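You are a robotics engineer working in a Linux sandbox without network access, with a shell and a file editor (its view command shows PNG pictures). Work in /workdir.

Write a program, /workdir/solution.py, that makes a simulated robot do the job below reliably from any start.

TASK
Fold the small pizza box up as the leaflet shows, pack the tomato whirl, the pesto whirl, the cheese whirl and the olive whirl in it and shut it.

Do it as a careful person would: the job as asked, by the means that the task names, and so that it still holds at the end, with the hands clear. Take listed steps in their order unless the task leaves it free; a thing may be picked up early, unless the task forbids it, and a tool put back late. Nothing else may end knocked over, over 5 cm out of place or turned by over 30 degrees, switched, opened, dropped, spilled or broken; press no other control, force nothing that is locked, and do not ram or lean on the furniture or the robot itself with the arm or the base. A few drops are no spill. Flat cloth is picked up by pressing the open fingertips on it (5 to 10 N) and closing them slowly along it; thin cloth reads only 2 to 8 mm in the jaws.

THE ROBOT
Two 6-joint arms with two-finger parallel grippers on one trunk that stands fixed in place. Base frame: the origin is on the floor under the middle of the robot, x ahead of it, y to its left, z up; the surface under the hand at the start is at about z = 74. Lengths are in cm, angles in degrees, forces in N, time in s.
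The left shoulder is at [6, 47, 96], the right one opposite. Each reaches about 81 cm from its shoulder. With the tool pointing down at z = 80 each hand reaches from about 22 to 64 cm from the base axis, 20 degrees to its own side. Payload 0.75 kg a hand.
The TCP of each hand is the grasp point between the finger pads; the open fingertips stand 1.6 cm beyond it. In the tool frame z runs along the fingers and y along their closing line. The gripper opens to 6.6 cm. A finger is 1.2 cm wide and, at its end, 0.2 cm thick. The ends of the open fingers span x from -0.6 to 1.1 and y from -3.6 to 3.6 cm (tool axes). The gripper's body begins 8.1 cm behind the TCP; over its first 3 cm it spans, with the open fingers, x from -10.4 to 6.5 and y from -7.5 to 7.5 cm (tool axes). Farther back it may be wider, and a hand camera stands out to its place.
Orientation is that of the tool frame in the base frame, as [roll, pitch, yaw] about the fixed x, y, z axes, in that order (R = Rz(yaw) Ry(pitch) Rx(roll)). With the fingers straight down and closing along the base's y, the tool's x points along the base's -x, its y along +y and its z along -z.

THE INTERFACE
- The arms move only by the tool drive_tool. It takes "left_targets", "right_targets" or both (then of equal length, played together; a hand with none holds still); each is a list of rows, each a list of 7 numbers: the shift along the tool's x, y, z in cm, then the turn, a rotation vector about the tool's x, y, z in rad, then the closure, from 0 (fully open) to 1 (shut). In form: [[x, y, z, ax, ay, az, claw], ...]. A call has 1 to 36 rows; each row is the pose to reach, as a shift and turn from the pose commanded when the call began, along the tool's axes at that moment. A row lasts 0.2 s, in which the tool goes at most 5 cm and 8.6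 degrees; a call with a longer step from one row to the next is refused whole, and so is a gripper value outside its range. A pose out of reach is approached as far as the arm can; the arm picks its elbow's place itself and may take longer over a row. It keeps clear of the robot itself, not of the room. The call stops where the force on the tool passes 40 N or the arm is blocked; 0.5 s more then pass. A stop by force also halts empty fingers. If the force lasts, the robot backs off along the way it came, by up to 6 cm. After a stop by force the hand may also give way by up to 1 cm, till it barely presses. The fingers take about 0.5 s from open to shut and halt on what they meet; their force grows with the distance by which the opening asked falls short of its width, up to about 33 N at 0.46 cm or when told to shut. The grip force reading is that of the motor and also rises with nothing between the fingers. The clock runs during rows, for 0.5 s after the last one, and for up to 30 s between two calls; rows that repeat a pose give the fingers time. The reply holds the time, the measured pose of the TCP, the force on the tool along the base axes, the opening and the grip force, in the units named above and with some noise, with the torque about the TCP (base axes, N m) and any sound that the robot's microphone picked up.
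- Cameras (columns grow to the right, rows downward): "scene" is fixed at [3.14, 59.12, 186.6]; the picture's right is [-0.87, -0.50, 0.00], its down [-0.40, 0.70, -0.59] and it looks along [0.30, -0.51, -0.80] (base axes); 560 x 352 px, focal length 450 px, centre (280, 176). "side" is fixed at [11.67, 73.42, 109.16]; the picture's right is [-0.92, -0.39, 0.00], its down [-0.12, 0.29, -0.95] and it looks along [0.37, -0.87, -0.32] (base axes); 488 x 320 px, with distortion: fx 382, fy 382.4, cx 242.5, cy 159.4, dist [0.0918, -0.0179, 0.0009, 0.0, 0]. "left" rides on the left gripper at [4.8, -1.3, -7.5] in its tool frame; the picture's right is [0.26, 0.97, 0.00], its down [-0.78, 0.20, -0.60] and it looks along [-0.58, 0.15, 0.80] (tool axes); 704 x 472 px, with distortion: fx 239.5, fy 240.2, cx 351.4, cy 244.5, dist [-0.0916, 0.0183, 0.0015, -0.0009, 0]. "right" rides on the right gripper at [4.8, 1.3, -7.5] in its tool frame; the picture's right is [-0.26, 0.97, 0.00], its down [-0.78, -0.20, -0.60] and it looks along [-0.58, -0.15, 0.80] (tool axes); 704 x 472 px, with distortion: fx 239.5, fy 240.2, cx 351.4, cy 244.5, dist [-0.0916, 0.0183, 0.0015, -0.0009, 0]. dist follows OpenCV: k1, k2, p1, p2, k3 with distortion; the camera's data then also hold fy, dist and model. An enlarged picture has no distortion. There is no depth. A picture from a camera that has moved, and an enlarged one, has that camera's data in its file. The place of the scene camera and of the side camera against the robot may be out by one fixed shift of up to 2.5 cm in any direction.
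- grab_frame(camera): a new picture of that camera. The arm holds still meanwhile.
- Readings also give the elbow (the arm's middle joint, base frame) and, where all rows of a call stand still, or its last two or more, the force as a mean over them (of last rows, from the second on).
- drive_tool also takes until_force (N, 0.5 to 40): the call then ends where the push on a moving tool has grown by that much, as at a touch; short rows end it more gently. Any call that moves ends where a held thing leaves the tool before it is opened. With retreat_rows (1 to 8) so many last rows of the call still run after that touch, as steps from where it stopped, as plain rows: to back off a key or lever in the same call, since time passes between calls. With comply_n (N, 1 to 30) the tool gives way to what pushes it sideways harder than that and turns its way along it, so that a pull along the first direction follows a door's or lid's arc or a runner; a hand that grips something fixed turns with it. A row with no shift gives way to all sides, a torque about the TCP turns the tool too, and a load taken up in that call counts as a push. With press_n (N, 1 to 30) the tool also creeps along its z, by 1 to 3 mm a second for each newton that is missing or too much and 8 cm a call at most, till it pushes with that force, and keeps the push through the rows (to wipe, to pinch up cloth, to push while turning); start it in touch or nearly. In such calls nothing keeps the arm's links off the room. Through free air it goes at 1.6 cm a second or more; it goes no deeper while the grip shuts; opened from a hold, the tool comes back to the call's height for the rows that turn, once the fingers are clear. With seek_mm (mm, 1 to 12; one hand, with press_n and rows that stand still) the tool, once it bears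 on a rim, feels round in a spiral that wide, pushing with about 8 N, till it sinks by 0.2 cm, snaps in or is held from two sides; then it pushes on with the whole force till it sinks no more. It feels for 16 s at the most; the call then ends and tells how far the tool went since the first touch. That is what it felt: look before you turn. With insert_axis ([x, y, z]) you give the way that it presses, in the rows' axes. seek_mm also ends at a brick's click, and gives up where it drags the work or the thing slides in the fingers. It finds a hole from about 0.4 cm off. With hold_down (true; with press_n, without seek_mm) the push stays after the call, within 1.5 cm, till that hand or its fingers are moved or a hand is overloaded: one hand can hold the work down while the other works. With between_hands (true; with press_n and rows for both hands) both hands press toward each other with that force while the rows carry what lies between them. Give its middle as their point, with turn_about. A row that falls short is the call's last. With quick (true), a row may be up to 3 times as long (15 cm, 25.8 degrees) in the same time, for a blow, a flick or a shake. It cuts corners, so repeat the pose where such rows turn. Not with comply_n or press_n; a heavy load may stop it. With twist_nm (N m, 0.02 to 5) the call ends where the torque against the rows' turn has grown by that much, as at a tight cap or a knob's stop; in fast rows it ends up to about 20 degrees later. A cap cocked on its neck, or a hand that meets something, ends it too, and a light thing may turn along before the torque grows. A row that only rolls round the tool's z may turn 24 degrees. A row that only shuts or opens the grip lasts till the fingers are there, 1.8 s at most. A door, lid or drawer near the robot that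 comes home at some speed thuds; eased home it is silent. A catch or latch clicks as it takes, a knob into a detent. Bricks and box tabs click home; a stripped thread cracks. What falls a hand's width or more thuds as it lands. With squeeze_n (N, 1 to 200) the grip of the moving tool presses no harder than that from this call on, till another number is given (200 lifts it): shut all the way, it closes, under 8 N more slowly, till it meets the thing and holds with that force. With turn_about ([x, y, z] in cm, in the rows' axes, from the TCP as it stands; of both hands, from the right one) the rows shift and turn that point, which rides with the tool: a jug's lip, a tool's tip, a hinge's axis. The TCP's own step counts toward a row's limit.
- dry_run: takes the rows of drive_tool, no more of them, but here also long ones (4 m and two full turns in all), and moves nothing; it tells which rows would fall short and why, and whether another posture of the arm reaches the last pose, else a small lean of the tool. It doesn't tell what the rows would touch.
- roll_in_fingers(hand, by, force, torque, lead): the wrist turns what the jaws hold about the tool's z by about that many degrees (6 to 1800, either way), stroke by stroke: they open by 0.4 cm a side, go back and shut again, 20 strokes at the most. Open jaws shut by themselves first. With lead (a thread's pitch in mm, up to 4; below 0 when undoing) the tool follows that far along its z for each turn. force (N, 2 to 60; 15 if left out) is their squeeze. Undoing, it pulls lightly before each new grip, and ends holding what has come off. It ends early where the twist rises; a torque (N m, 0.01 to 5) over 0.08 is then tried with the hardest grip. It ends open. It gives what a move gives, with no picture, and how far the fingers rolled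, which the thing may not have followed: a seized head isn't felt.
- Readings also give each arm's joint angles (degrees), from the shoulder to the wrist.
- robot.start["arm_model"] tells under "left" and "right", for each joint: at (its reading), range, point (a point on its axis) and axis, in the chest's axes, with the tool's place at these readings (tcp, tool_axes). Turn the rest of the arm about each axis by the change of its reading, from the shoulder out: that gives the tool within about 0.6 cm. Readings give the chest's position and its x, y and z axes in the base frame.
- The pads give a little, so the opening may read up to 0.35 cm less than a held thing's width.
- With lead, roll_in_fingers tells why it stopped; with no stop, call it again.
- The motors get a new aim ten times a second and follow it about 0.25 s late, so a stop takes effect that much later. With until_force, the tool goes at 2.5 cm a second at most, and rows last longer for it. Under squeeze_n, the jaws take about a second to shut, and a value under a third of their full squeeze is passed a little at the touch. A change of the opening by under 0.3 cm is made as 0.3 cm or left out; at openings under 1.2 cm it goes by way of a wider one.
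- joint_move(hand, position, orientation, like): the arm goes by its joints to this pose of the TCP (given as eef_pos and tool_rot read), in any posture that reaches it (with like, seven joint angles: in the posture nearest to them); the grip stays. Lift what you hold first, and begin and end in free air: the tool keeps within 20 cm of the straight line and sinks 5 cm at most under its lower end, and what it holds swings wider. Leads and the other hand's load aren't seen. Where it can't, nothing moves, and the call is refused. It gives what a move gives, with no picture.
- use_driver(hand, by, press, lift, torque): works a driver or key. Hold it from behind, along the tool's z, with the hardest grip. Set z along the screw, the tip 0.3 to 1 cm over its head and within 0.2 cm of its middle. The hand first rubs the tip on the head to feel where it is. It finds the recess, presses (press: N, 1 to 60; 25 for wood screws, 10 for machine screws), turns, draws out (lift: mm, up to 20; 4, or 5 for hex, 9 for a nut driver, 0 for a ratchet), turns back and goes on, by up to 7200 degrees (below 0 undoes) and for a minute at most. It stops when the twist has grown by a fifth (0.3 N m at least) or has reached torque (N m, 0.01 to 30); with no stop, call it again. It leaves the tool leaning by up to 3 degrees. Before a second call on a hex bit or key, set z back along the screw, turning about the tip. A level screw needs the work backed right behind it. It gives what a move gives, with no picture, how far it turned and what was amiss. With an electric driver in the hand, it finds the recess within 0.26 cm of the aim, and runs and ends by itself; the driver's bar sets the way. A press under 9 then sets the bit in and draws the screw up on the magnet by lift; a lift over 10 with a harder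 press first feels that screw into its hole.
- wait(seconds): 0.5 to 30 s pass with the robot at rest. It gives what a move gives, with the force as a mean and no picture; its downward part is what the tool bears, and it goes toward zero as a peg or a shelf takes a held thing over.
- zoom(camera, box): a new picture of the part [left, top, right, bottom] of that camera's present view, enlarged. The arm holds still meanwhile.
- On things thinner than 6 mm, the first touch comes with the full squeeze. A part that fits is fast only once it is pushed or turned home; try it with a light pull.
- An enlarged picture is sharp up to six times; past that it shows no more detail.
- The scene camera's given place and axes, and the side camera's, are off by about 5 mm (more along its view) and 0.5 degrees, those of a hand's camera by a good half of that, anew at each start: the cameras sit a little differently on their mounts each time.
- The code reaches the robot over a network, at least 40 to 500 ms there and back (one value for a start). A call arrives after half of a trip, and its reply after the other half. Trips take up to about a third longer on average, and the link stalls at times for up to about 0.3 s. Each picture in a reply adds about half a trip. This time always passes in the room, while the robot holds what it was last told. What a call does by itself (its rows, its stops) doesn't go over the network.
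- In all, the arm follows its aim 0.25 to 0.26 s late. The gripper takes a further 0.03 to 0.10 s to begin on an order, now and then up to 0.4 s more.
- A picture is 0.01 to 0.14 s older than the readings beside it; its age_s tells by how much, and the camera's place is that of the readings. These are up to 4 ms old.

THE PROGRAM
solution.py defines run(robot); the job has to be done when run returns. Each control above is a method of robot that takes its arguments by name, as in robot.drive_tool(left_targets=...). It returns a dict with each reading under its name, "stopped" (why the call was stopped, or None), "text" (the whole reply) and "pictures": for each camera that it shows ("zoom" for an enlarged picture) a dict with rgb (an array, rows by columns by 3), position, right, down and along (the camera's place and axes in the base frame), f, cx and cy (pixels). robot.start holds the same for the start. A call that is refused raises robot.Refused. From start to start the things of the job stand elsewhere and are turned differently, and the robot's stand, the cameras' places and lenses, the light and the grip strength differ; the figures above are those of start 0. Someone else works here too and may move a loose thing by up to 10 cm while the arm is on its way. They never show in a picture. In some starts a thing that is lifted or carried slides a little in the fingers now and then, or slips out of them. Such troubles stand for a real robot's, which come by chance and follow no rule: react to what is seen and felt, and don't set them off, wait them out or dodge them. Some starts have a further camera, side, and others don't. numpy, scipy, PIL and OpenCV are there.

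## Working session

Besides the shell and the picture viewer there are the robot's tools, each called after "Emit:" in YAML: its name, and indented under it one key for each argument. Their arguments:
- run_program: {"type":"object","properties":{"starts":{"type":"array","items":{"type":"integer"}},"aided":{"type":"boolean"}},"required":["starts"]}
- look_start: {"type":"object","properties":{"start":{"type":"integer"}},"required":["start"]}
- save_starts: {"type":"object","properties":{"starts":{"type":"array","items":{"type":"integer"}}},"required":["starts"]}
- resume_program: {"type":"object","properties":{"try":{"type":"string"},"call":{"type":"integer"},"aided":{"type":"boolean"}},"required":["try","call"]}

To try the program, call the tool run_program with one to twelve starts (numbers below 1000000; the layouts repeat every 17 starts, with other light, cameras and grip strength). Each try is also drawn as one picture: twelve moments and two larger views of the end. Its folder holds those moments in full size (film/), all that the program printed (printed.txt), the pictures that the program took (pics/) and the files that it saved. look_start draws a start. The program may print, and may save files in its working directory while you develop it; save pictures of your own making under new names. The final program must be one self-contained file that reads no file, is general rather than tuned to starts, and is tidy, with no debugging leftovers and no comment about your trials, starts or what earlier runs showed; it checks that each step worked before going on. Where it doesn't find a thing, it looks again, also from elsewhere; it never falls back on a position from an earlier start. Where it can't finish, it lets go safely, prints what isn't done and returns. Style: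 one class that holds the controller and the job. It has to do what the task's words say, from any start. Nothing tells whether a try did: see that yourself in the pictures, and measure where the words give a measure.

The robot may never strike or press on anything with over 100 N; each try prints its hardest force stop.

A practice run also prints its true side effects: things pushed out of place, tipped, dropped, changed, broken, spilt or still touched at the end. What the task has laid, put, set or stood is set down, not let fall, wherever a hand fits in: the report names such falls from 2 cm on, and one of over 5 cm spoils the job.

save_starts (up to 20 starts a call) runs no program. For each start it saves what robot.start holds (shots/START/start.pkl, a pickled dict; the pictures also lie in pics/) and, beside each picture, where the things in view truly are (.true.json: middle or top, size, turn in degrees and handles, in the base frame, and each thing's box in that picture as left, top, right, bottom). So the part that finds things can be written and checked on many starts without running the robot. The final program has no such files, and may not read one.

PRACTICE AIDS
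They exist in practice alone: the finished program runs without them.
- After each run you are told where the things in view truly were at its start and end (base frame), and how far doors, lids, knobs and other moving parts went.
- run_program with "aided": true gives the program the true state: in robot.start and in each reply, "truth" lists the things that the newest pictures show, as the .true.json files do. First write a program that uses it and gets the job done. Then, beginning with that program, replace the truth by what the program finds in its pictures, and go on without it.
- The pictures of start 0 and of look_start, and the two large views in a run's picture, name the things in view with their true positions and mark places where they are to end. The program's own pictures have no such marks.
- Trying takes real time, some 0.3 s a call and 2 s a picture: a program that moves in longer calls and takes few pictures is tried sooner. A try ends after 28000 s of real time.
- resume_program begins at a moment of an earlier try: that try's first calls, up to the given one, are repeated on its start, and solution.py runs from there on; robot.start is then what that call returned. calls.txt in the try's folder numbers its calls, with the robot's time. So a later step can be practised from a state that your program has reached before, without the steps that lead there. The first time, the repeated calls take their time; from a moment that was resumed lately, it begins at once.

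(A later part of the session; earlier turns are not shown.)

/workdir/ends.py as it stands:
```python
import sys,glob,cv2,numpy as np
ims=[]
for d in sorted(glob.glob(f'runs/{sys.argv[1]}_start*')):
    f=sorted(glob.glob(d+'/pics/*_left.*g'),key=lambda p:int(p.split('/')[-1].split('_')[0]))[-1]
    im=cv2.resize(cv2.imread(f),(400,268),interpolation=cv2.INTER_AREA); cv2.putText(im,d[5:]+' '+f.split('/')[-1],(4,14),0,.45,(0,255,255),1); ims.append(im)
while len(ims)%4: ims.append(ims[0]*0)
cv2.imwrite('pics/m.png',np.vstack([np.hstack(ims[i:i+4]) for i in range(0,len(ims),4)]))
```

View /workdir/runs/103_start223/film.png

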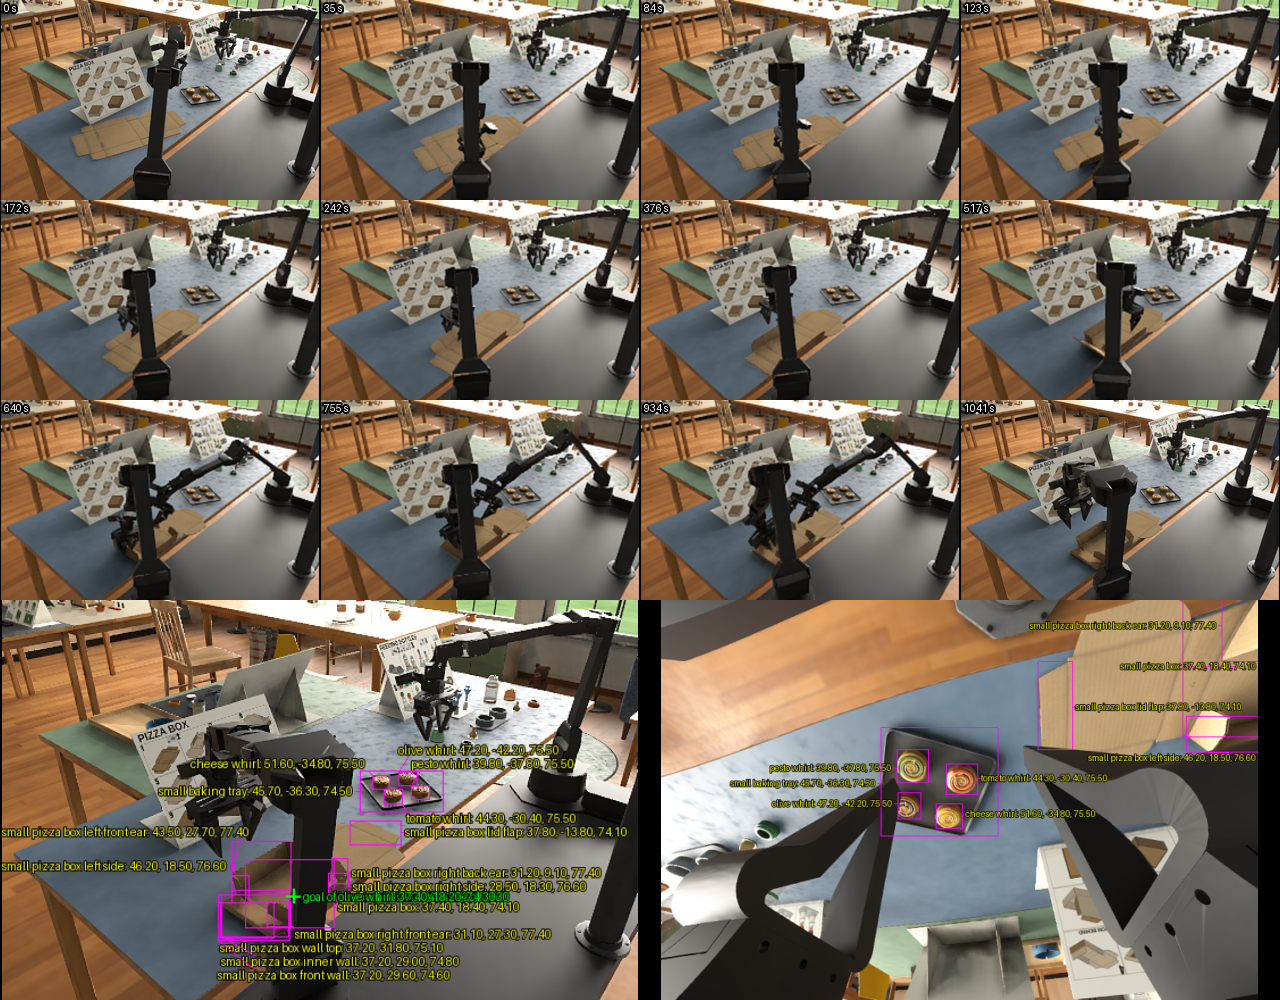

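```bash
cd /workdir && python3 ends.py 103; ls runs/103_start223 | head -20; ls runs/103_start223/pics | wc -l
```

```text
calls.txt
film
film.png
pics
printed.txt
solution.py
164
```

View /workdir/pics/m.png

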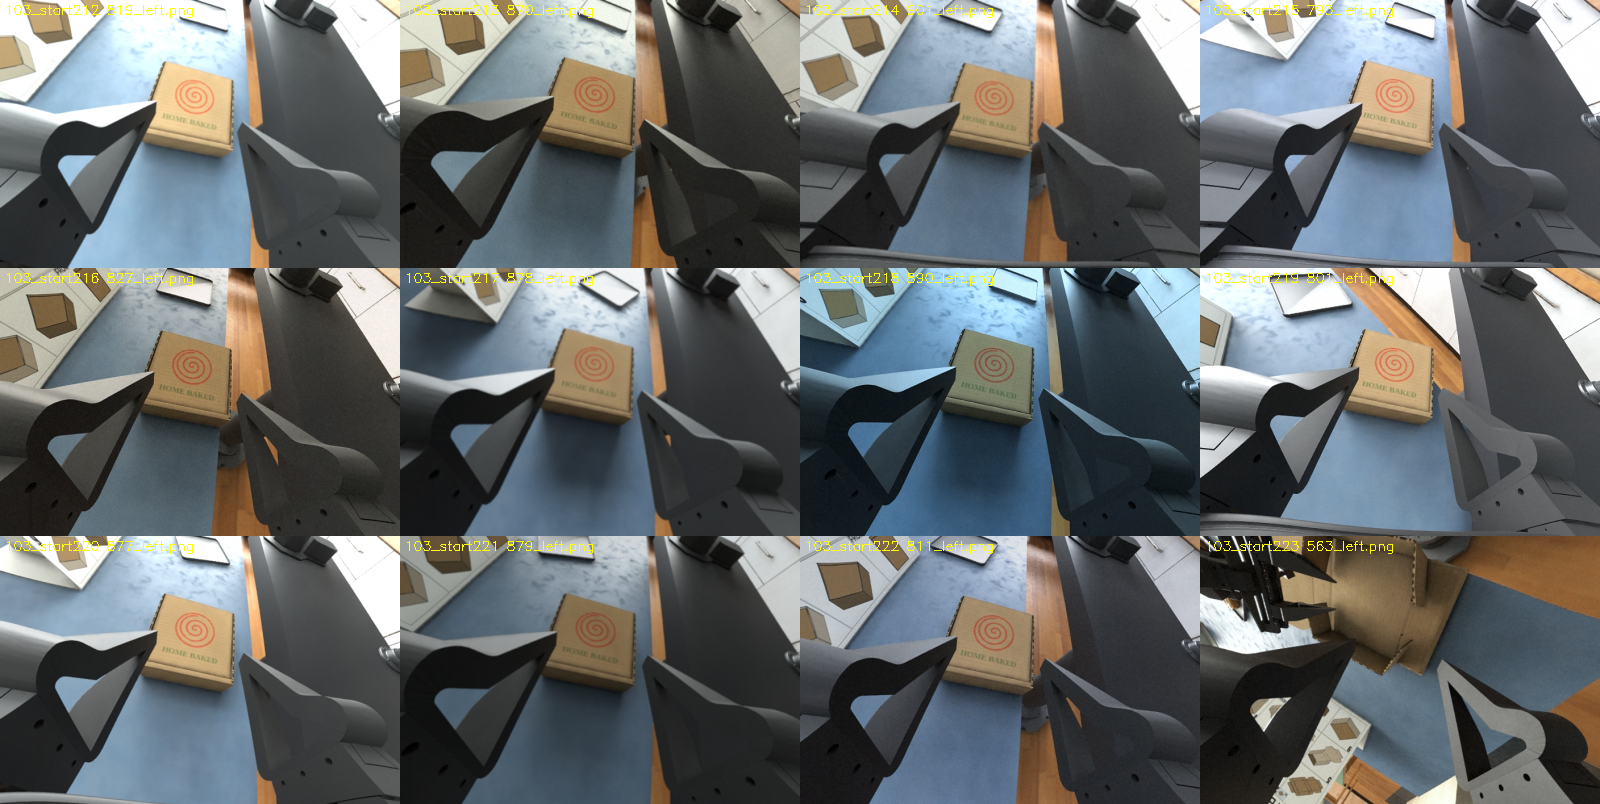

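```bash
cd /workdir && grep -n "    def " solution.py | awk '{printf "%s %s | ", $1, $3}' | sed 's/(self,\?//g' | fold -w 4000; echo; sed -n 60,130p solution.py
```

```text
83: __init__ | 100: rot(axis, | 104: rotvec(matrix): | 108: unit(vector): | 112: wrap(degrees): | 115: pointing | 121: build_arm | 133: joints | 136: forward | 148: eased | 156: inverse | 170: posture | 180: strain | 188: pose | 192: opening | 196: goal(tip=None, | 200: lead | 206: resume | 213: recover | 222: plan | 254: steps | 266: move | 288: go | 292: settle | 314: travel | 326: lift | 329: park | 334: back_off | 344: build_blank): | 381: crease_between | 387: panel_at | 391: panel_frames | 401: outline): | 407: yaw): | 410: way | 414: spot | 418: in_box | 422: placed | 431: angle | 434: expect | 441: disturb | 448: take | 456: prepare | 481: dark_parts(view): | 491: own_fingers | 503: on_tool | 506: camera | 513: project(view, | 524: sample(layer, | 528: find_mount | 558: edges | 598: agreement | 607: refine | 620: swing(pivots, | 639: surprise | 643: fit | 677: candidates | 705: locate | 726: look | 730: overlook | 735: find_box | 743: find_table | 757: find_things): | 765: from_above | 773: whirls | 781: mean(layer, | 804: find_raised | 820: facing | 824: hover | 832: carried_to | 838: off_whirls | 842: slack | 857: walls): | 861: arrange | 876: is_at | 882: handle | 884: merit(wall): | 891: bring | 893: above(): | 909: on_base | 912: drag | 922: on_wall | 929: pull | 943: pinning | 947: pin | 956: job(hand, | 961: jaws | 971: feel_table | 982: span | 990: prise | 1030: bend | 1045: let_go | 1056: fold_poses | 1060: fold | 1090: fold_sides): | 1097: fold_wings): | 1101: fold_flap): | 1106: fork | 1113: fold_ear | 1134: fold_ears | 1142: round_corner | 1152: square_ear | 1172: square_ears): |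 1178: at_front | 1182: outer_tip | 1189: astride | 1196: on_strip | 1201: look_at_strip | 1204: curl_strip | 1219: raise_strip): | 1229: push_front): | 1231: behind_wall(angle, | 1241: stand_front): | 1263: on_back_ears | 1269: hold_sides): | 1282: rolling | 1289: roll_strip): | 1305: pinch_wall): | 1312: stroke_wall): | 1324: on_top | 1328: seat_tabs): | 1344: roll_front): | 1366: by_wing | 1371: raise_lid): | 1382: on_lid | 1387: behind | 1392: under | 1397: push_lid): | 1405: stand_back): | 1433: over_hinge | 1439: lid_felt): | 1445: before | 1450: on_flap | 1456: look_at_lid | 1461: push_back): | 1463: on_wall(back, | 1470: lower_lid): | 1489: tuck_flap): | 1518: is_shut): | 1521: shut): | 1534: bearing | 1538: leaning | 1542: lean_for | 1550: clearance | 1555: finger_room | 1567: is_packed | 1570: off_places | 1574: loose_whirls | 1587: find_whirls): | 1590: packed_whirls): | 1601: carry | 1606: pick | 1634: set_down | 1641: put | 1643: at(x, | 1669: fetch | 1671: merit(turn, | 1690: astray | 1697: pack): | 1717: steps_of_job): | 1719: both(part): | 1735: withdraw): | 1744: attempt | 1760: run): | 
# The strip that becomes the front wall, and its shapes: flat, curled, raised, half up, sprung open and rolled in.
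STRIP = ("front", "top", "inner")
SHAPES = [dict(zip(STRIP, angles)) for angles in
          ((0, 0, 0), (0, 1, 13), (15, 2, 15), (30, 4, 18), (42, 4, 18), (50, 48, 22), (51, 42, 62), (90, 85, 95))]

# The shapes of the back wall and the lid: laid back, sprung open, ajar and shut.
LIDS = [dict(back=30, lid=0), dict(back=48, lid=15), dict(back=53, lid=35), dict(back=53, lid=55, flap=70),
        dict(back=88, lid=80, flap=95), dict(back=90, lid=92, flap=88)]

# The whirls, the height at which the tray bears them, their places in the box and the way in.
WHIRL_RADIUS, WHIRL_HEIGHT, TRAY = 2.6, 2.2, 0.4
PLACES = [(2.3, 2.5), (-3.9, 2.5), (2.3, -3.7), (-3.9, -3.7)]
ENTRY = -135

# How far below a whirl's top the fingertips take it: as a rule, and where they have to stay above the tray's rim.
GRIP, SHALLOW_GRIP = 1.6, 1.1

# What is estimated: each arm's joint offsets, the box's place and turn, and the angle of each crease.
OFFSETS = {"left": slice(0, 6), "right": slice(6, 12)}
PLACE, TURN, FOLDS = slice(12, 15), slice(15, 18), slice(18, 33)


class PizzaBoxJob:
    def __init__(self, robot):
        self.robot = robot
        self.reading = robot.start
        self.table, self.loose, self.limit, self.clicks, self.dropped = None, None, 60.5, 0, False
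        self.missed = []
        self.random = np.random.default_rng(0)
        self.state = np.zeros(FOLDS.stop)
        self.state[PLACE], self.state[TURN] = (40, 10, 74), (0, 0, 180)
        self.spread = np.diag(np.r_[[1.5, 1.5, 1.5, 2.5, 3, 3.5] * 2, 30, 30, 0.3, 0.1, 0.1, 90, [0.2] * 15] ** 2)
        self.build_blank()
        self.arms = {hand: self.build_arm(hand) for hand in HANDS}
        for hand in HANDS:
            self.resume(hand)

    # ------------------------------------------------------------------ geometry

    @staticmethod
    def rot(axis, degrees=1.0):
        return cv2.Rodrigues(np.radians(np.asarray(axis, float) * degrees))[0]

    @staticmethod
    def rotvec(matrix):
        return Rotation.from_matrix(matrix).as_rotvec(degrees=True)

    @staticmethod
    def unit(vector):
        return vector / (np.linalg.norm(vector, axis=-1, keepdims=True) + 1e-9)

    @staticmethod
    def wrap(degrees):
        return (degrees + 180) % 360 - 180

    def pointing(self, yaw, lean=0.0, toward=0.0):
        """Fingers down and turned by yaw, then leant so that the tips point toward an azimuth."""
        return self.rot(self.rot(UP, toward) @ [0, -1, 0], lean) @ self.rot(UP, yaw) @ DOWN

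    # ------------------------------------------------------------------ the arms

    def build_arm(self, hand):
        model = self.reading["arm_model"][hand]
        chest, axes = np.array(self.reading["chest position"]), np.array(self.reading["chest axes"])
        return SimpleNamespace(
            zero=np.array(model["at"])[JOINTS],
            limits=np.array(model["range"])[JOINTS].T,
            points=np.array(model["point"])[JOINTS] @ axes + chest,
            axes=self.unit(np.array(model["axis"])[JOINTS] @ axes),
            tcp=np.array(model["tcp"]) @ axes + chest,
            frame=Rotation.from_matrix((np.array(model["tool_axes"]) @ axes).T).as_matrix(),
```

```bash
cd /workdir && sed -n 1176,1364p solution.py; sed -n 1715,1769p solution.py
```

```text
    # ------------------------------------------------------------------ the front wall

    def at_front(self, *pose, **options):
        """The left hand astride the front crease, placed by its inner fingertip."""
        return self.jaws(self.job("left", "front", (0, -8.65), 1), *pose, **options)

    def outer_tip(self, inside, height, roll, width=OPEN, push=(0, 0), rest=0):
        """The left hand astride the front crease, placed by its outer fingertip, which pushes inward and down."""
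        goal = self.at_front(inside + width * np.cos(np.radians(roll)), roll, width,
                             height - width * np.sin(np.radians(roll)), rest=rest)
        goal.finger, goal.push = width / 2, self.way(0, push[0], -push[1])
        return goal

    def astride(self, inner, outer, press=0.0, rest=0):
        """The left hand with its two fingertips at these places, each given as (inside the front crease, height)."""
        inward, up = np.subtract(inner, outer)
        goal = self.outer_tip(*outer, -np.degrees(np.arctan2(up, inward)), np.hypot(inward, up), (0, press), rest)
        goal.finger = 0
        return goal

    def on_strip(self, reach, *angles):
        """A place on the outside of the inner wall, as (inside the front crease, height), at these angles."""
        point, turn = self.placed("inner", (0, -14.5 - reach), zip(STRIP, angles))
        return self.in_box(point - CARD / 2 * turn[:, 2])[1:] + [8.65, 0]

    def look_at_strip(self, shapes):
        self.hover("left", lambda: self.outer_tip(-7, 12, -25), shapes)

    def curl_strip(self, press):
        """Lift the flat strip's edge off the table with a fingertip that bears hard on it. False if it jams."""
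        self.settle("left", self.outer_tip(-11.7, 1.2, -6))
        free = self.move("left", self.outer_tip(-11.7, 0, -6, push=(0, press + 1), rest=1),
                         self.outer_tip(-10.85, 0, -6, push=(14, press), rest=1), step=0.4)
        goals = []
        for angle in np.radians(np.linspace(5, 46, 7)):
            slant = max(angle - 0.25, 0)
            goals.append(self.outer_tip(-5.5 - 5.35 * np.cos(angle), 5.35 * np.sin(angle), -6,
                                        push=(15 * np.cos(slant), 15 * np.sin(slant))))
        if free:
            self.move("left", *goals, step=0.7)
        self.go("left", self.outer_tip(-11.7, 4.5, -6), self.outer_tip(-11.7, 8, -6))
        return free

    def raise_strip(self):
        """Take the strip's raised edge up on the outer finger's pad."""
        inside, height = self.on_strip(5)
        low = max(height - 1.5, 0.35 * height)
        self.settle("left", self.outer_tip(inside - 1.2, height + 1, -10))
        path = [(inside - 1.2, low), (inside + 0.7, low), (-9.7, 1.6), (-9.2, 2.8), (-8.1, 4.9), (-6.4, 6.8),
                (-4.2, 8.2), (-1.8, 8.9), (0.5, 8.9)]
        self.move("left", *[self.outer_tip(*point, -10) for point in path], step=0.6)
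        self.go("left", self.outer_tip(-4, 9.5, -10), self.outer_tip(-8, 10, -10), self.outer_tip(-9, 14, -10))

    def push_front(self):
        """Push the front wall upright once, so that it stays half raised."""
        def behind_wall(angle, clear=0.0):
            sine, cosine = np.sin(np.radians(angle)), np.cos(np.radians(angle))
            return self.outer_tip(-4 * cosine - CARD / 2 * sine - clear, 4 * sine, -25)

        first = self.angle("front")
        self.settle("left", self.outer_tip(*(self.on_strip(5) + [-2, 1]), -25))
        self.go("left", behind_wall(first, 2.5), step=1.5)
        self.move("left", *[behind_wall(angle) for angle in np.linspace(first, 92, 5)], step=0.6, hold=2)
        self.go("left", behind_wall(60), behind_wall(45, 1), self.outer_tip(-7, 12, -25), step=1.5)

    def stand_front(self):
        """Work the strip up off the table in stages while the right hand holds the base down."""
        poses = [self.outer_tip(-11.7, 0, -6), self.outer_tip(0.5, 8.9, -10), self.outer_tip(0, 4, -25)]
        self.arrange((38, 16), left=poses, right=[self.pinning("right", 4.5)])
        self.look_at_strip(SHAPES)
        self.pin("right", 4.5)
        curled, press = False, 4
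        for _ in range(12):
            if self.angle("front") > 30:
                return self.lift("right")
            if self.angle("front") > 17:
                self.push_front()
            elif curled or self.on_strip(5)[1] > 1:
                self.raise_strip()
                curled = False
            else:
                curled = self.curl_strip(press)
                press += 1 if curled else -3
            self.disturb(0.3, 1, 2)
            self.look_at_strip(SHAPES[:5])
        raise RuntimeError("the front wall doesn't come up")

    def on_back_ears(self, height, gap, press=0.0):
        """The right hand leant far over, with the flanks of its fingers across both back ears."""
        frame = self.pointing(self.yaw - 90, 60, self.yaw - 90)
        along = 8.33 + 4.3 * np.cos(np.radians(np.clip(self.angle("left back ear", "right back ear") / 2, 70, 92)))
        return self.goal(self.spot(0, along, height) - frame @ [1.7, 0, -5.3], frame, gap, -press * UP)

    def hold_sides(self):
        """Keep both side walls upright, and the box in its place, by pressing the back ears down."""
        self.hover("right", lambda: self.on_back_ears(13, OPEN))
        self.settle("right", self.on_back_ears(7.2, OPEN))
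        for height, gap, press in ((5.8, OPEN, 2), (5.7, OPEN, 10), (5.4, 5.6, 13), (5.1, 4.7, 15), (4.9, 4.0, 15)):
            if not self.move("right", self.on_back_ears(height, gap, press), step=0.4, hold=2):
                self.go("right", self.goal(push=-11 * UP), hold=2)
                break
        for side in SIDES:
            self.expect(f"{side} side", 90, 3)
            self.expect(f"{side} front ear", self.angle(f"{side} front ear") + 5, 5)
        self.disturb(0.3, 1)

    def rolling(self, reach, front, top, inner, clear=0.0, press=0.0):
        """One fingertip on the outside of the inner wall and the other behind the front wall, at these angles."""
        upper = self.on_strip(reach, front, top, inner) - [clear, 0]
        height = min(3.6 * np.sin(np.radians(front)), upper[1])
        inside = min(-height / np.tan(np.radians(front)) - 0.2, upper[0] - 0.47 * (upper[1] - height))
        return self.astride(upper, (inside, height), press)

    def roll_strip(self):
        """Push the strip over the ears with one finger while the other props the front wall."""
        now = [self.angle(name) for name in STRIP]
        start = self.rolling(1.6, *now, 2)
        before = start.tip - 2.5 * start.frame[:, 2]
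        self.settle("left", self.goal(before + 5 * UP, start.frame, start.gap), 1)
        self.settle("left", self.goal(before, start.frame, start.gap))
        stages = ((1.6, (0, 0, 0), 0), (1.6, (55, 25, 25), 0), (1.5, (75, 35, 30), 0), (1.4, (88, 45, 30), 1),
                  (1.3, (90, 62, 35), 3), (1.3, (90, 80, 40), 5), (1.3, (90, 97, 45), 7), (2.4, (90, 94, 50), 4),
                  (3.4, (90, 92, 54), 3))
        path = [self.rolling(reach, *np.maximum(angles, now), 0, press) for reach, angles, press in stages]
        self.go("left", start, *path[:5], step=0.6, turn=3)
        self.go("right", self.on_back_ears(5.6, 4.6), self.on_back_ears(7.5, 6), self.on_back_ears(13, OPEN), step=0.8)
        for goal in (*path[5:], self.astride((2.9, 1), (-0.9, 1.7), 3)):
            self.go("left", goal, step=0.6, turn=3)

    def pinch_wall(self):
        """Close the jaws on the inner wall, little by little, while they turn upright."""
        for inside, roll in zip(np.linspace(2.6, 0.8, 7), np.linspace(11, 0, 7)):
            height = 1 + 0.1 * (2.6 - inside)
            width = (inside + 0.15) * np.cos(np.radians(roll)) + (5.25 - height) * np.sin(np.radians(roll))
            self.go("left", self.at_front(inside, roll, width, height, 3, width - 0.3), hold=2, squeeze_n=20)

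    def stroke_wall(self):
        """Squeeze the inner wall till its tabs are over their slots, stroke it down and let go."""
        self.go("left", self.goal(gap=0), hold=4, squeeze_n=30)
        self.go("left", self.goal(gap=0), hold=2, squeeze_n=8)
        if self.opening("left") < 1.3:
            self.move("left", self.at_front(0.8, 0, 0.9, 0.8, 13, 0), hold=3)
        self.arms["left"].gap = self.opening("left")
        self.go("left", self.astride((1.8, 1.2), (-1, 1.2)), self.astride((2.3, 1.5), (-4.3, 1.5), rest=2),
                self.astride((2.3, 10), (-4.3, 10)), step=1.5, squeeze_n=200)
        self.disturb(1, 3, 2)
        self.hover("left", lambda: self.on_top(12), SHAPES[4:])

    def on_top(self, height, press=0.0):
        """The left hand's open fingertips on the top of the front wall."""
        return self.goal(self.spot(0, -8.1, height), self.pointing(self.facing("left")), OPEN, -press * UP)

    def seat_tabs(self):
        """Press on the rolled wall till both tabs have clicked into their slots."""
        for most in (20, 24, 26):
            if self.angle("front") < 75:
                break
            self.travel("left", self.on_top(6.5), 0.2)
            self.move("left", self.on_top(5.6), self.on_top(5.4, most / 2), self.on_top(5.4, most), step=0.4, hold=4)
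            self.lift("left", 7)
            self.look("left", SHAPES[4:])
            if self.clicks >= 2 or self.angle("front") < 75:
                return self.angle("front") > 75
            self.settle("left", self.astride((2.3, 6.5), (-1.5, 6.5)))
            self.go("left", self.astride((2.3, 1.1), (-1.5, 1.1)), step=1)
            self.stroke_wall()
        return False

    def roll_front(self):
        """Roll the strip over the front ears and press its tabs home."""
        if min(self.angle(f"{side} back ear") for side in SIDES) < 72:
            self.fold_ears("back")
        poses = [self.rolling(2.5, 42, 30, 13), self.astride((2.9, 1), (-0.9, 1.7)), self.on_top(5)]
        self.arrange((38, 17), left=poses, right=[self.on_back_ears(5, OPEN)])
        self.look_at_strip(SHAPES[3:])
        if self.angle("front") < 75:
            self.hold_sides()
            self.look("left")
            self.clicks = 0
            self.roll_strip()
            self.pinch_wall()
            self.stroke_wall()
        if not self.seat_tabs():
            raise RuntimeError("the tabs aren't in their slots")
        for name in (*STRIP, "left side", "right side", "left front ear", "right front ear"):
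            self.expect(name, 90, 1)
        self.disturb(0.3, 1)

    # ------------------------------------------------------------------ the back wall and the lid
    # ------------------------------------------------------------------ the job

    def steps_of_job(self):
        """Each step: what it does, how, and the creases and shapes that are in doubt if it goes wrong."""
        def both(part):
            return [f"{side} {part}" for side in SIDES]

        return [("find the blank and the whirls", self.find_things, [], ()),
                ("fold up the sides", self.fold_sides, both("side"), ()),
                ("fold in the front ears", lambda: self.fold_ears("front"), both("front ear"), ()),
                ("raise the front wall", self.stand_front, [], SHAPES[:5]),
                ("fold in the back ears", lambda: self.fold_ears("back"), both("back ear"), ()),
                ("roll the front wall in", self.roll_front, both("side") + both("back ear"), SHAPES[3:]),
                ("square the back ears", self.square_ears, both("back ear"), ()),
                ("fold the wings", self.fold_wings, both("wing"), ()),
                ("fold the flap", self.fold_flap, ["flap"], ()),
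                ("raise the back wall", self.stand_back, ["back"] + both("wing"), ()),
                ("pack the whirls", self.pack, [], ()),
                ("shut the lid", self.shut, [], LIDS)]

    def withdraw(self):
        """Let go with both hands and take them away from the box."""
        for hand in HANDS:
            with suppress(RuntimeError, self.robot.Refused):
                self.back_off(hand)
        for hand in HANDS:
            with suppress(RuntimeError, self.robot.Refused):
                self.park(hand)

    def attempt(self, name, step, creases, shapes):
        """Do a step; after trouble let go, find the box again and go on from what is seen."""
        for retry in range(6):
            try:
                if retry:
                    for crease in creases:
                        self.expect(crease, self.angle(crease), 20)
                    self.disturb(2, 6, 2)
                    self.find_box(48, shapes)
                step()
                return True
            except (RuntimeError, self.robot.Refused) as trouble:
                print(f"Trying to {name}: {trouble}.")
                self.withdraw()
        return False

    def run(self):
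        steps = self.steps_of_job()
        while steps and self.attempt(*steps[0]):
            steps.pop(0)
        self.withdraw()
        print("Not done: " + "; ".join(step[0] for step in steps) + "." if steps else "The box is packed and shut.")


def run(robot):
    PizzaBoxJob(robot).run()
```

```bash
cd /workdir && cat mont.py; sed -n 1,3p runs/103_start223/calls.txt; awk '{print}' runs/103_start223/calls.txt | sed -n 195,380p | cut -c1-60 | awk '{printf "%s; ", $0}' | fold -w 3000 | head -8; echo; ls runs/103_start223/pics | grep png | tr '\n' ' '
```

```text
import sys,cv2,glob,numpy as np
d=sorted(glob.glob('/workdir/runs/*'))[-1] if sys.argv[1]=='-' else sorted(glob.glob("/workdir/runs/"+sys.argv[1]+"*"))[0]
fs=[f for p in sys.argv[4:] for f in sorted(glob.glob(d+'/'+p))]
n=int(sys.argv[2]);w=int(sys.argv[3]);h=int(w*.65);ims=[]
for f in fs:
    im=cv2.resize(cv2.imread(f),(w,h),interpolation=cv2.INTER_AREA); cv2.putText(im,f.split('/')[-1][:-4],(4,14),0,.5,(0,255,255),1); ims.append(im)
ims+=[ims[0]*0]*(-len(ims)%n)
cv2.imwrite('/workdir/pics/m.png',np.vstack([np.hstack(ims[i:i+n]) for i in range(0,len(ims),n)])); print(d,len(fs))
1 0.1 s grab_frame
2 2.9 s drive_tool
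3 3.0 s grab_frame
195 356.5 s drive_tool; 196 357.8 s drive_tool; 197 357.9 s grab_frame; 198 359.1 s drive_tool; 199 360.4 s drive_tool; 200 362.6 s drive_tool; 201 364.7 s drive_tool; 202 366.4 s drive_tool; 203 368.2 s drive_tool; 204 370.6 s drive_tool; 205 371.6 s drive_tool; 206 372.5 s drive_tool; 207 375.9 s drive_tool; 208 377.2 s drive_tool; 209 377.3 s grab_frame; 210 381.4 s drive_tool; 211 381.5 s grab_frame; 212 382.6 s drive_tool; 213 382.6 s grab_frame; 214 384.3 s drive_tool; 215 385.3 s drive_tool; 216 387.5 s drive_tool; 217 393.0 s drive_tool; 218 393.1 s grab_frame; 219 395.3 s drive_tool; 220 396.2 s drive_tool; 221 399.3 s drive_tool; 222 407.2 s drive_tool; 223 408.2 s drive_tool; 224 410.4 s drive_tool; 225 411.6 s drive_tool; 226 416.2 s drive_tool; 227 417.4 s drive_tool; 228 417.6 s grab_frame; 229 421.3 s drive_tool; 230 421.4 s grab_frame; 231 423.2 s drive_tool; 232 426.1 s drive_tool; 233 433.9 s drive_tool; 234 434.8 s drive_tool; 235 440.4 s drive_tool; 236 441.6 s drive_tool; 237 441.8 s grab_frame; 238 444.0 s drive_tool; 239 447.7 s drive_tool; 240 450.3 s drive_tool; 241 450.4 s grab_frame; 242 452.7 s drive_tool; 243 453.5 s drive_tool; 244 454.9 s drive_tool; 245 458.5 s drive_tool; 246 460.8 s drive_tool; 247 463.4 s drive_tool; 248 464.2 s drive_tool; 249 464.4 s grab_frame; 250 467.8 s drive_tool; 251 467.9 s grab_frame; 252 474.2 s drive_tool; 253 474.3 s grab_frame; 254 476.2 s drive_tool; 255 477.1 s drive_tool; 256 477.9 s drive_tool; 257 480.2 s drive_tool; 258 482.1 s drive_tool; 259 482.9 s drive_tool; 260 485.1 s drive_tool; 261 487.4 s drive_tool; 262 489.0 s drive_tool; 263 490.2 s drive_tool; 264 490.3 s grab_frame; 265 493.3 s drive_tool; 266 494.1 s drive_tool; 267 502.0 s drive_tool; 268 503.9 s drive_tool; 269 504.9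 s drive_tool; 270 505.0 s grab_frame; 271 508.7 s drive_tool; 272 513.5 s drive_tool; 273 516.7 s drive_tool; 274 516.8 s grab_frame; 275 519.0 s drive_tool; 276 519.9 s drive_tool; 277 521.5 s drive_tool; 278 525.6 s drive_tool; 279 529.0 s drive_tool; 280 531.7 s drive_tool; 281 532.5 s drive_tool; 282 532.6 s grab_frame; 283 536.1 s drive_tool; 284 536.2 s grab_frame; 285 537.9 s drive_tool; 286 538.7 s drive_tool; 287 541.0 s drive_tool; 288 542.9 s drive_tool; 289 543.0 s grab_frame; 290 545.1 s drive_tool; 291 545.9 s drive_tool; 292 546.7 s drive_tool; 293 549.6 s drive_tool; 294 557.4 s drive_tool; 295 558.4 s drive_tool; 296 564.0 s drive_tool; 297 565.2 s drive_tool; 298 565.4 s grab_frame; 299 569.1 s drive_tool; 300 569.3 s grab_frame; 301 571.4 s drive_tool; 302 572.3 s drive_tool; 303 573.1 s drive_tool; 304 576.0 s drive_tool; 305 583.9 s drive_tool; 306 584.7 s drive_tool; 307 590.3 s drive_tool; 308 591.6 s drive_tool; 309 591.7 s grab_frame; 310 594.1 s drive_tool; 311 597.3 s drive_tool; 312 597.4 s grab_frame; 313 604.1 s drive_tool; 314 604.4 s grab_frame; 315 605.8 s drive_tool; 316 607.6 s drive_tool; 317 609.1 s drive_tool; 318 610.3 s drive_tool; 319 611.7 s drive_tool; 
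320 613.1 s drive_tool; 321 613.3 s grab_frame; 322 616.1 s drive_tool; 323 617.3 s drive_tool; 324 624.0 s drive_tool; 325 625.7 s drive_tool; 326 626.5 s drive_tool; 327 629.8 s drive_tool; 328 631.5 s drive_tool; 329 633.7 s drive_tool; 330 635.9 s drive_tool; 331 637.1 s drive_tool; 332 638.9 s drive_tool; 333 640.3 s drive_tool; 334 641.7 s drive_tool; 335 643.2 s drive_tool; 336 644.6 s drive_tool; 337 645.8 s drive_tool; 338 647.2 s drive_tool; 339 648.6 s drive_tool; 340 650.5 s drive_tool; 341 651.7 s drive_tool; 342 653.5 s drive_tool; 343 657.0 s drive_tool; 344 660.0 s drive_tool; 345 660.1 s grab_frame; 346 665.8 s drive_tool; 347 670.7 s drive_tool; 348 673.4 s drive_tool; 349 673.5 s grab_frame; 350 678.3 s drive_tool; 351 678.5 s grab_frame; 352 684.2 s drive_tool; 353 684.3 s grab_frame; 354 685.8 s drive_tool; 355 686.6 s drive_tool; 356 687.5 s drive_tool; 357 689.3 s drive_tool; 358 690.7 s drive_tool; 359 692.1 s drive_tool; 360 693.4 s drive_tool; 361 694.6 s drive_tool; 362 694.7 s grab_frame; 363 697.9 s drive_tool; 364 698.9 s drive_tool; 365 706.3 s drive_tool; 366 710.2 s drive_tool; 367 712.5 s drive_tool; 368 715.0 s drive_tool; 369 717.3 s drive_tool; 370 718.5 s drive_tool; 371 720.6 s drive_tool; 372 722.0 s drive_tool; 373 723.3 s drive_tool; 374 724.5 s drive_tool; 375 730.5 s drive_tool; 376 736.5 s drive_tool; 377 742.6 s drive_tool; 378 748.6 s drive_tool; 379 755.0 s drive_tool; 380 756.2 s drive_tool; 
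000_left.png 000_right.png 000_scene.png 000_side.png 001_left.png 003_right.png 005_left.png 009_left.png 019_left.png 021_left.png 029_left.png 031_left.png 049_left.png 063_left.png 077_left.png 091_left.png 101_left.png 103_left.png 116_left.png 118_left.png 133_left.png 135_left.png 150_left.png 153_left.png 168_left.png 180_left.png 188_left.png 190_left.png 202_left.png 213_left.png 225_left.png 236_left.png 249_left.png 251_right.png 253_right.png 258_left.png 270_left.png 272_left.png 280_left.png 284_left.png 293_left.png 295_left.png 297_right.png 309_left.png 315_left.png 320_left.png 328_left.png 330_right.png 335_left.png 345_left.png 347_left.png 357_left.png 360_left.png 362_right.png 370_left.png 395_left.png 399_left.png 402_left.png 404_right.png 413_left.png 436_left.png 438_left.png 444_left.png 446_left.png 455_left.png 457_left.png 459_right.png 466_left.png 489_left.png 495_left.png 497_left.png 499_right.png 508_left.png 531_left.png 535_left.png 537_left.png 540_right.png 547_left.png 552_left.png 554_left.png 556_right.png 563_left.png 
```

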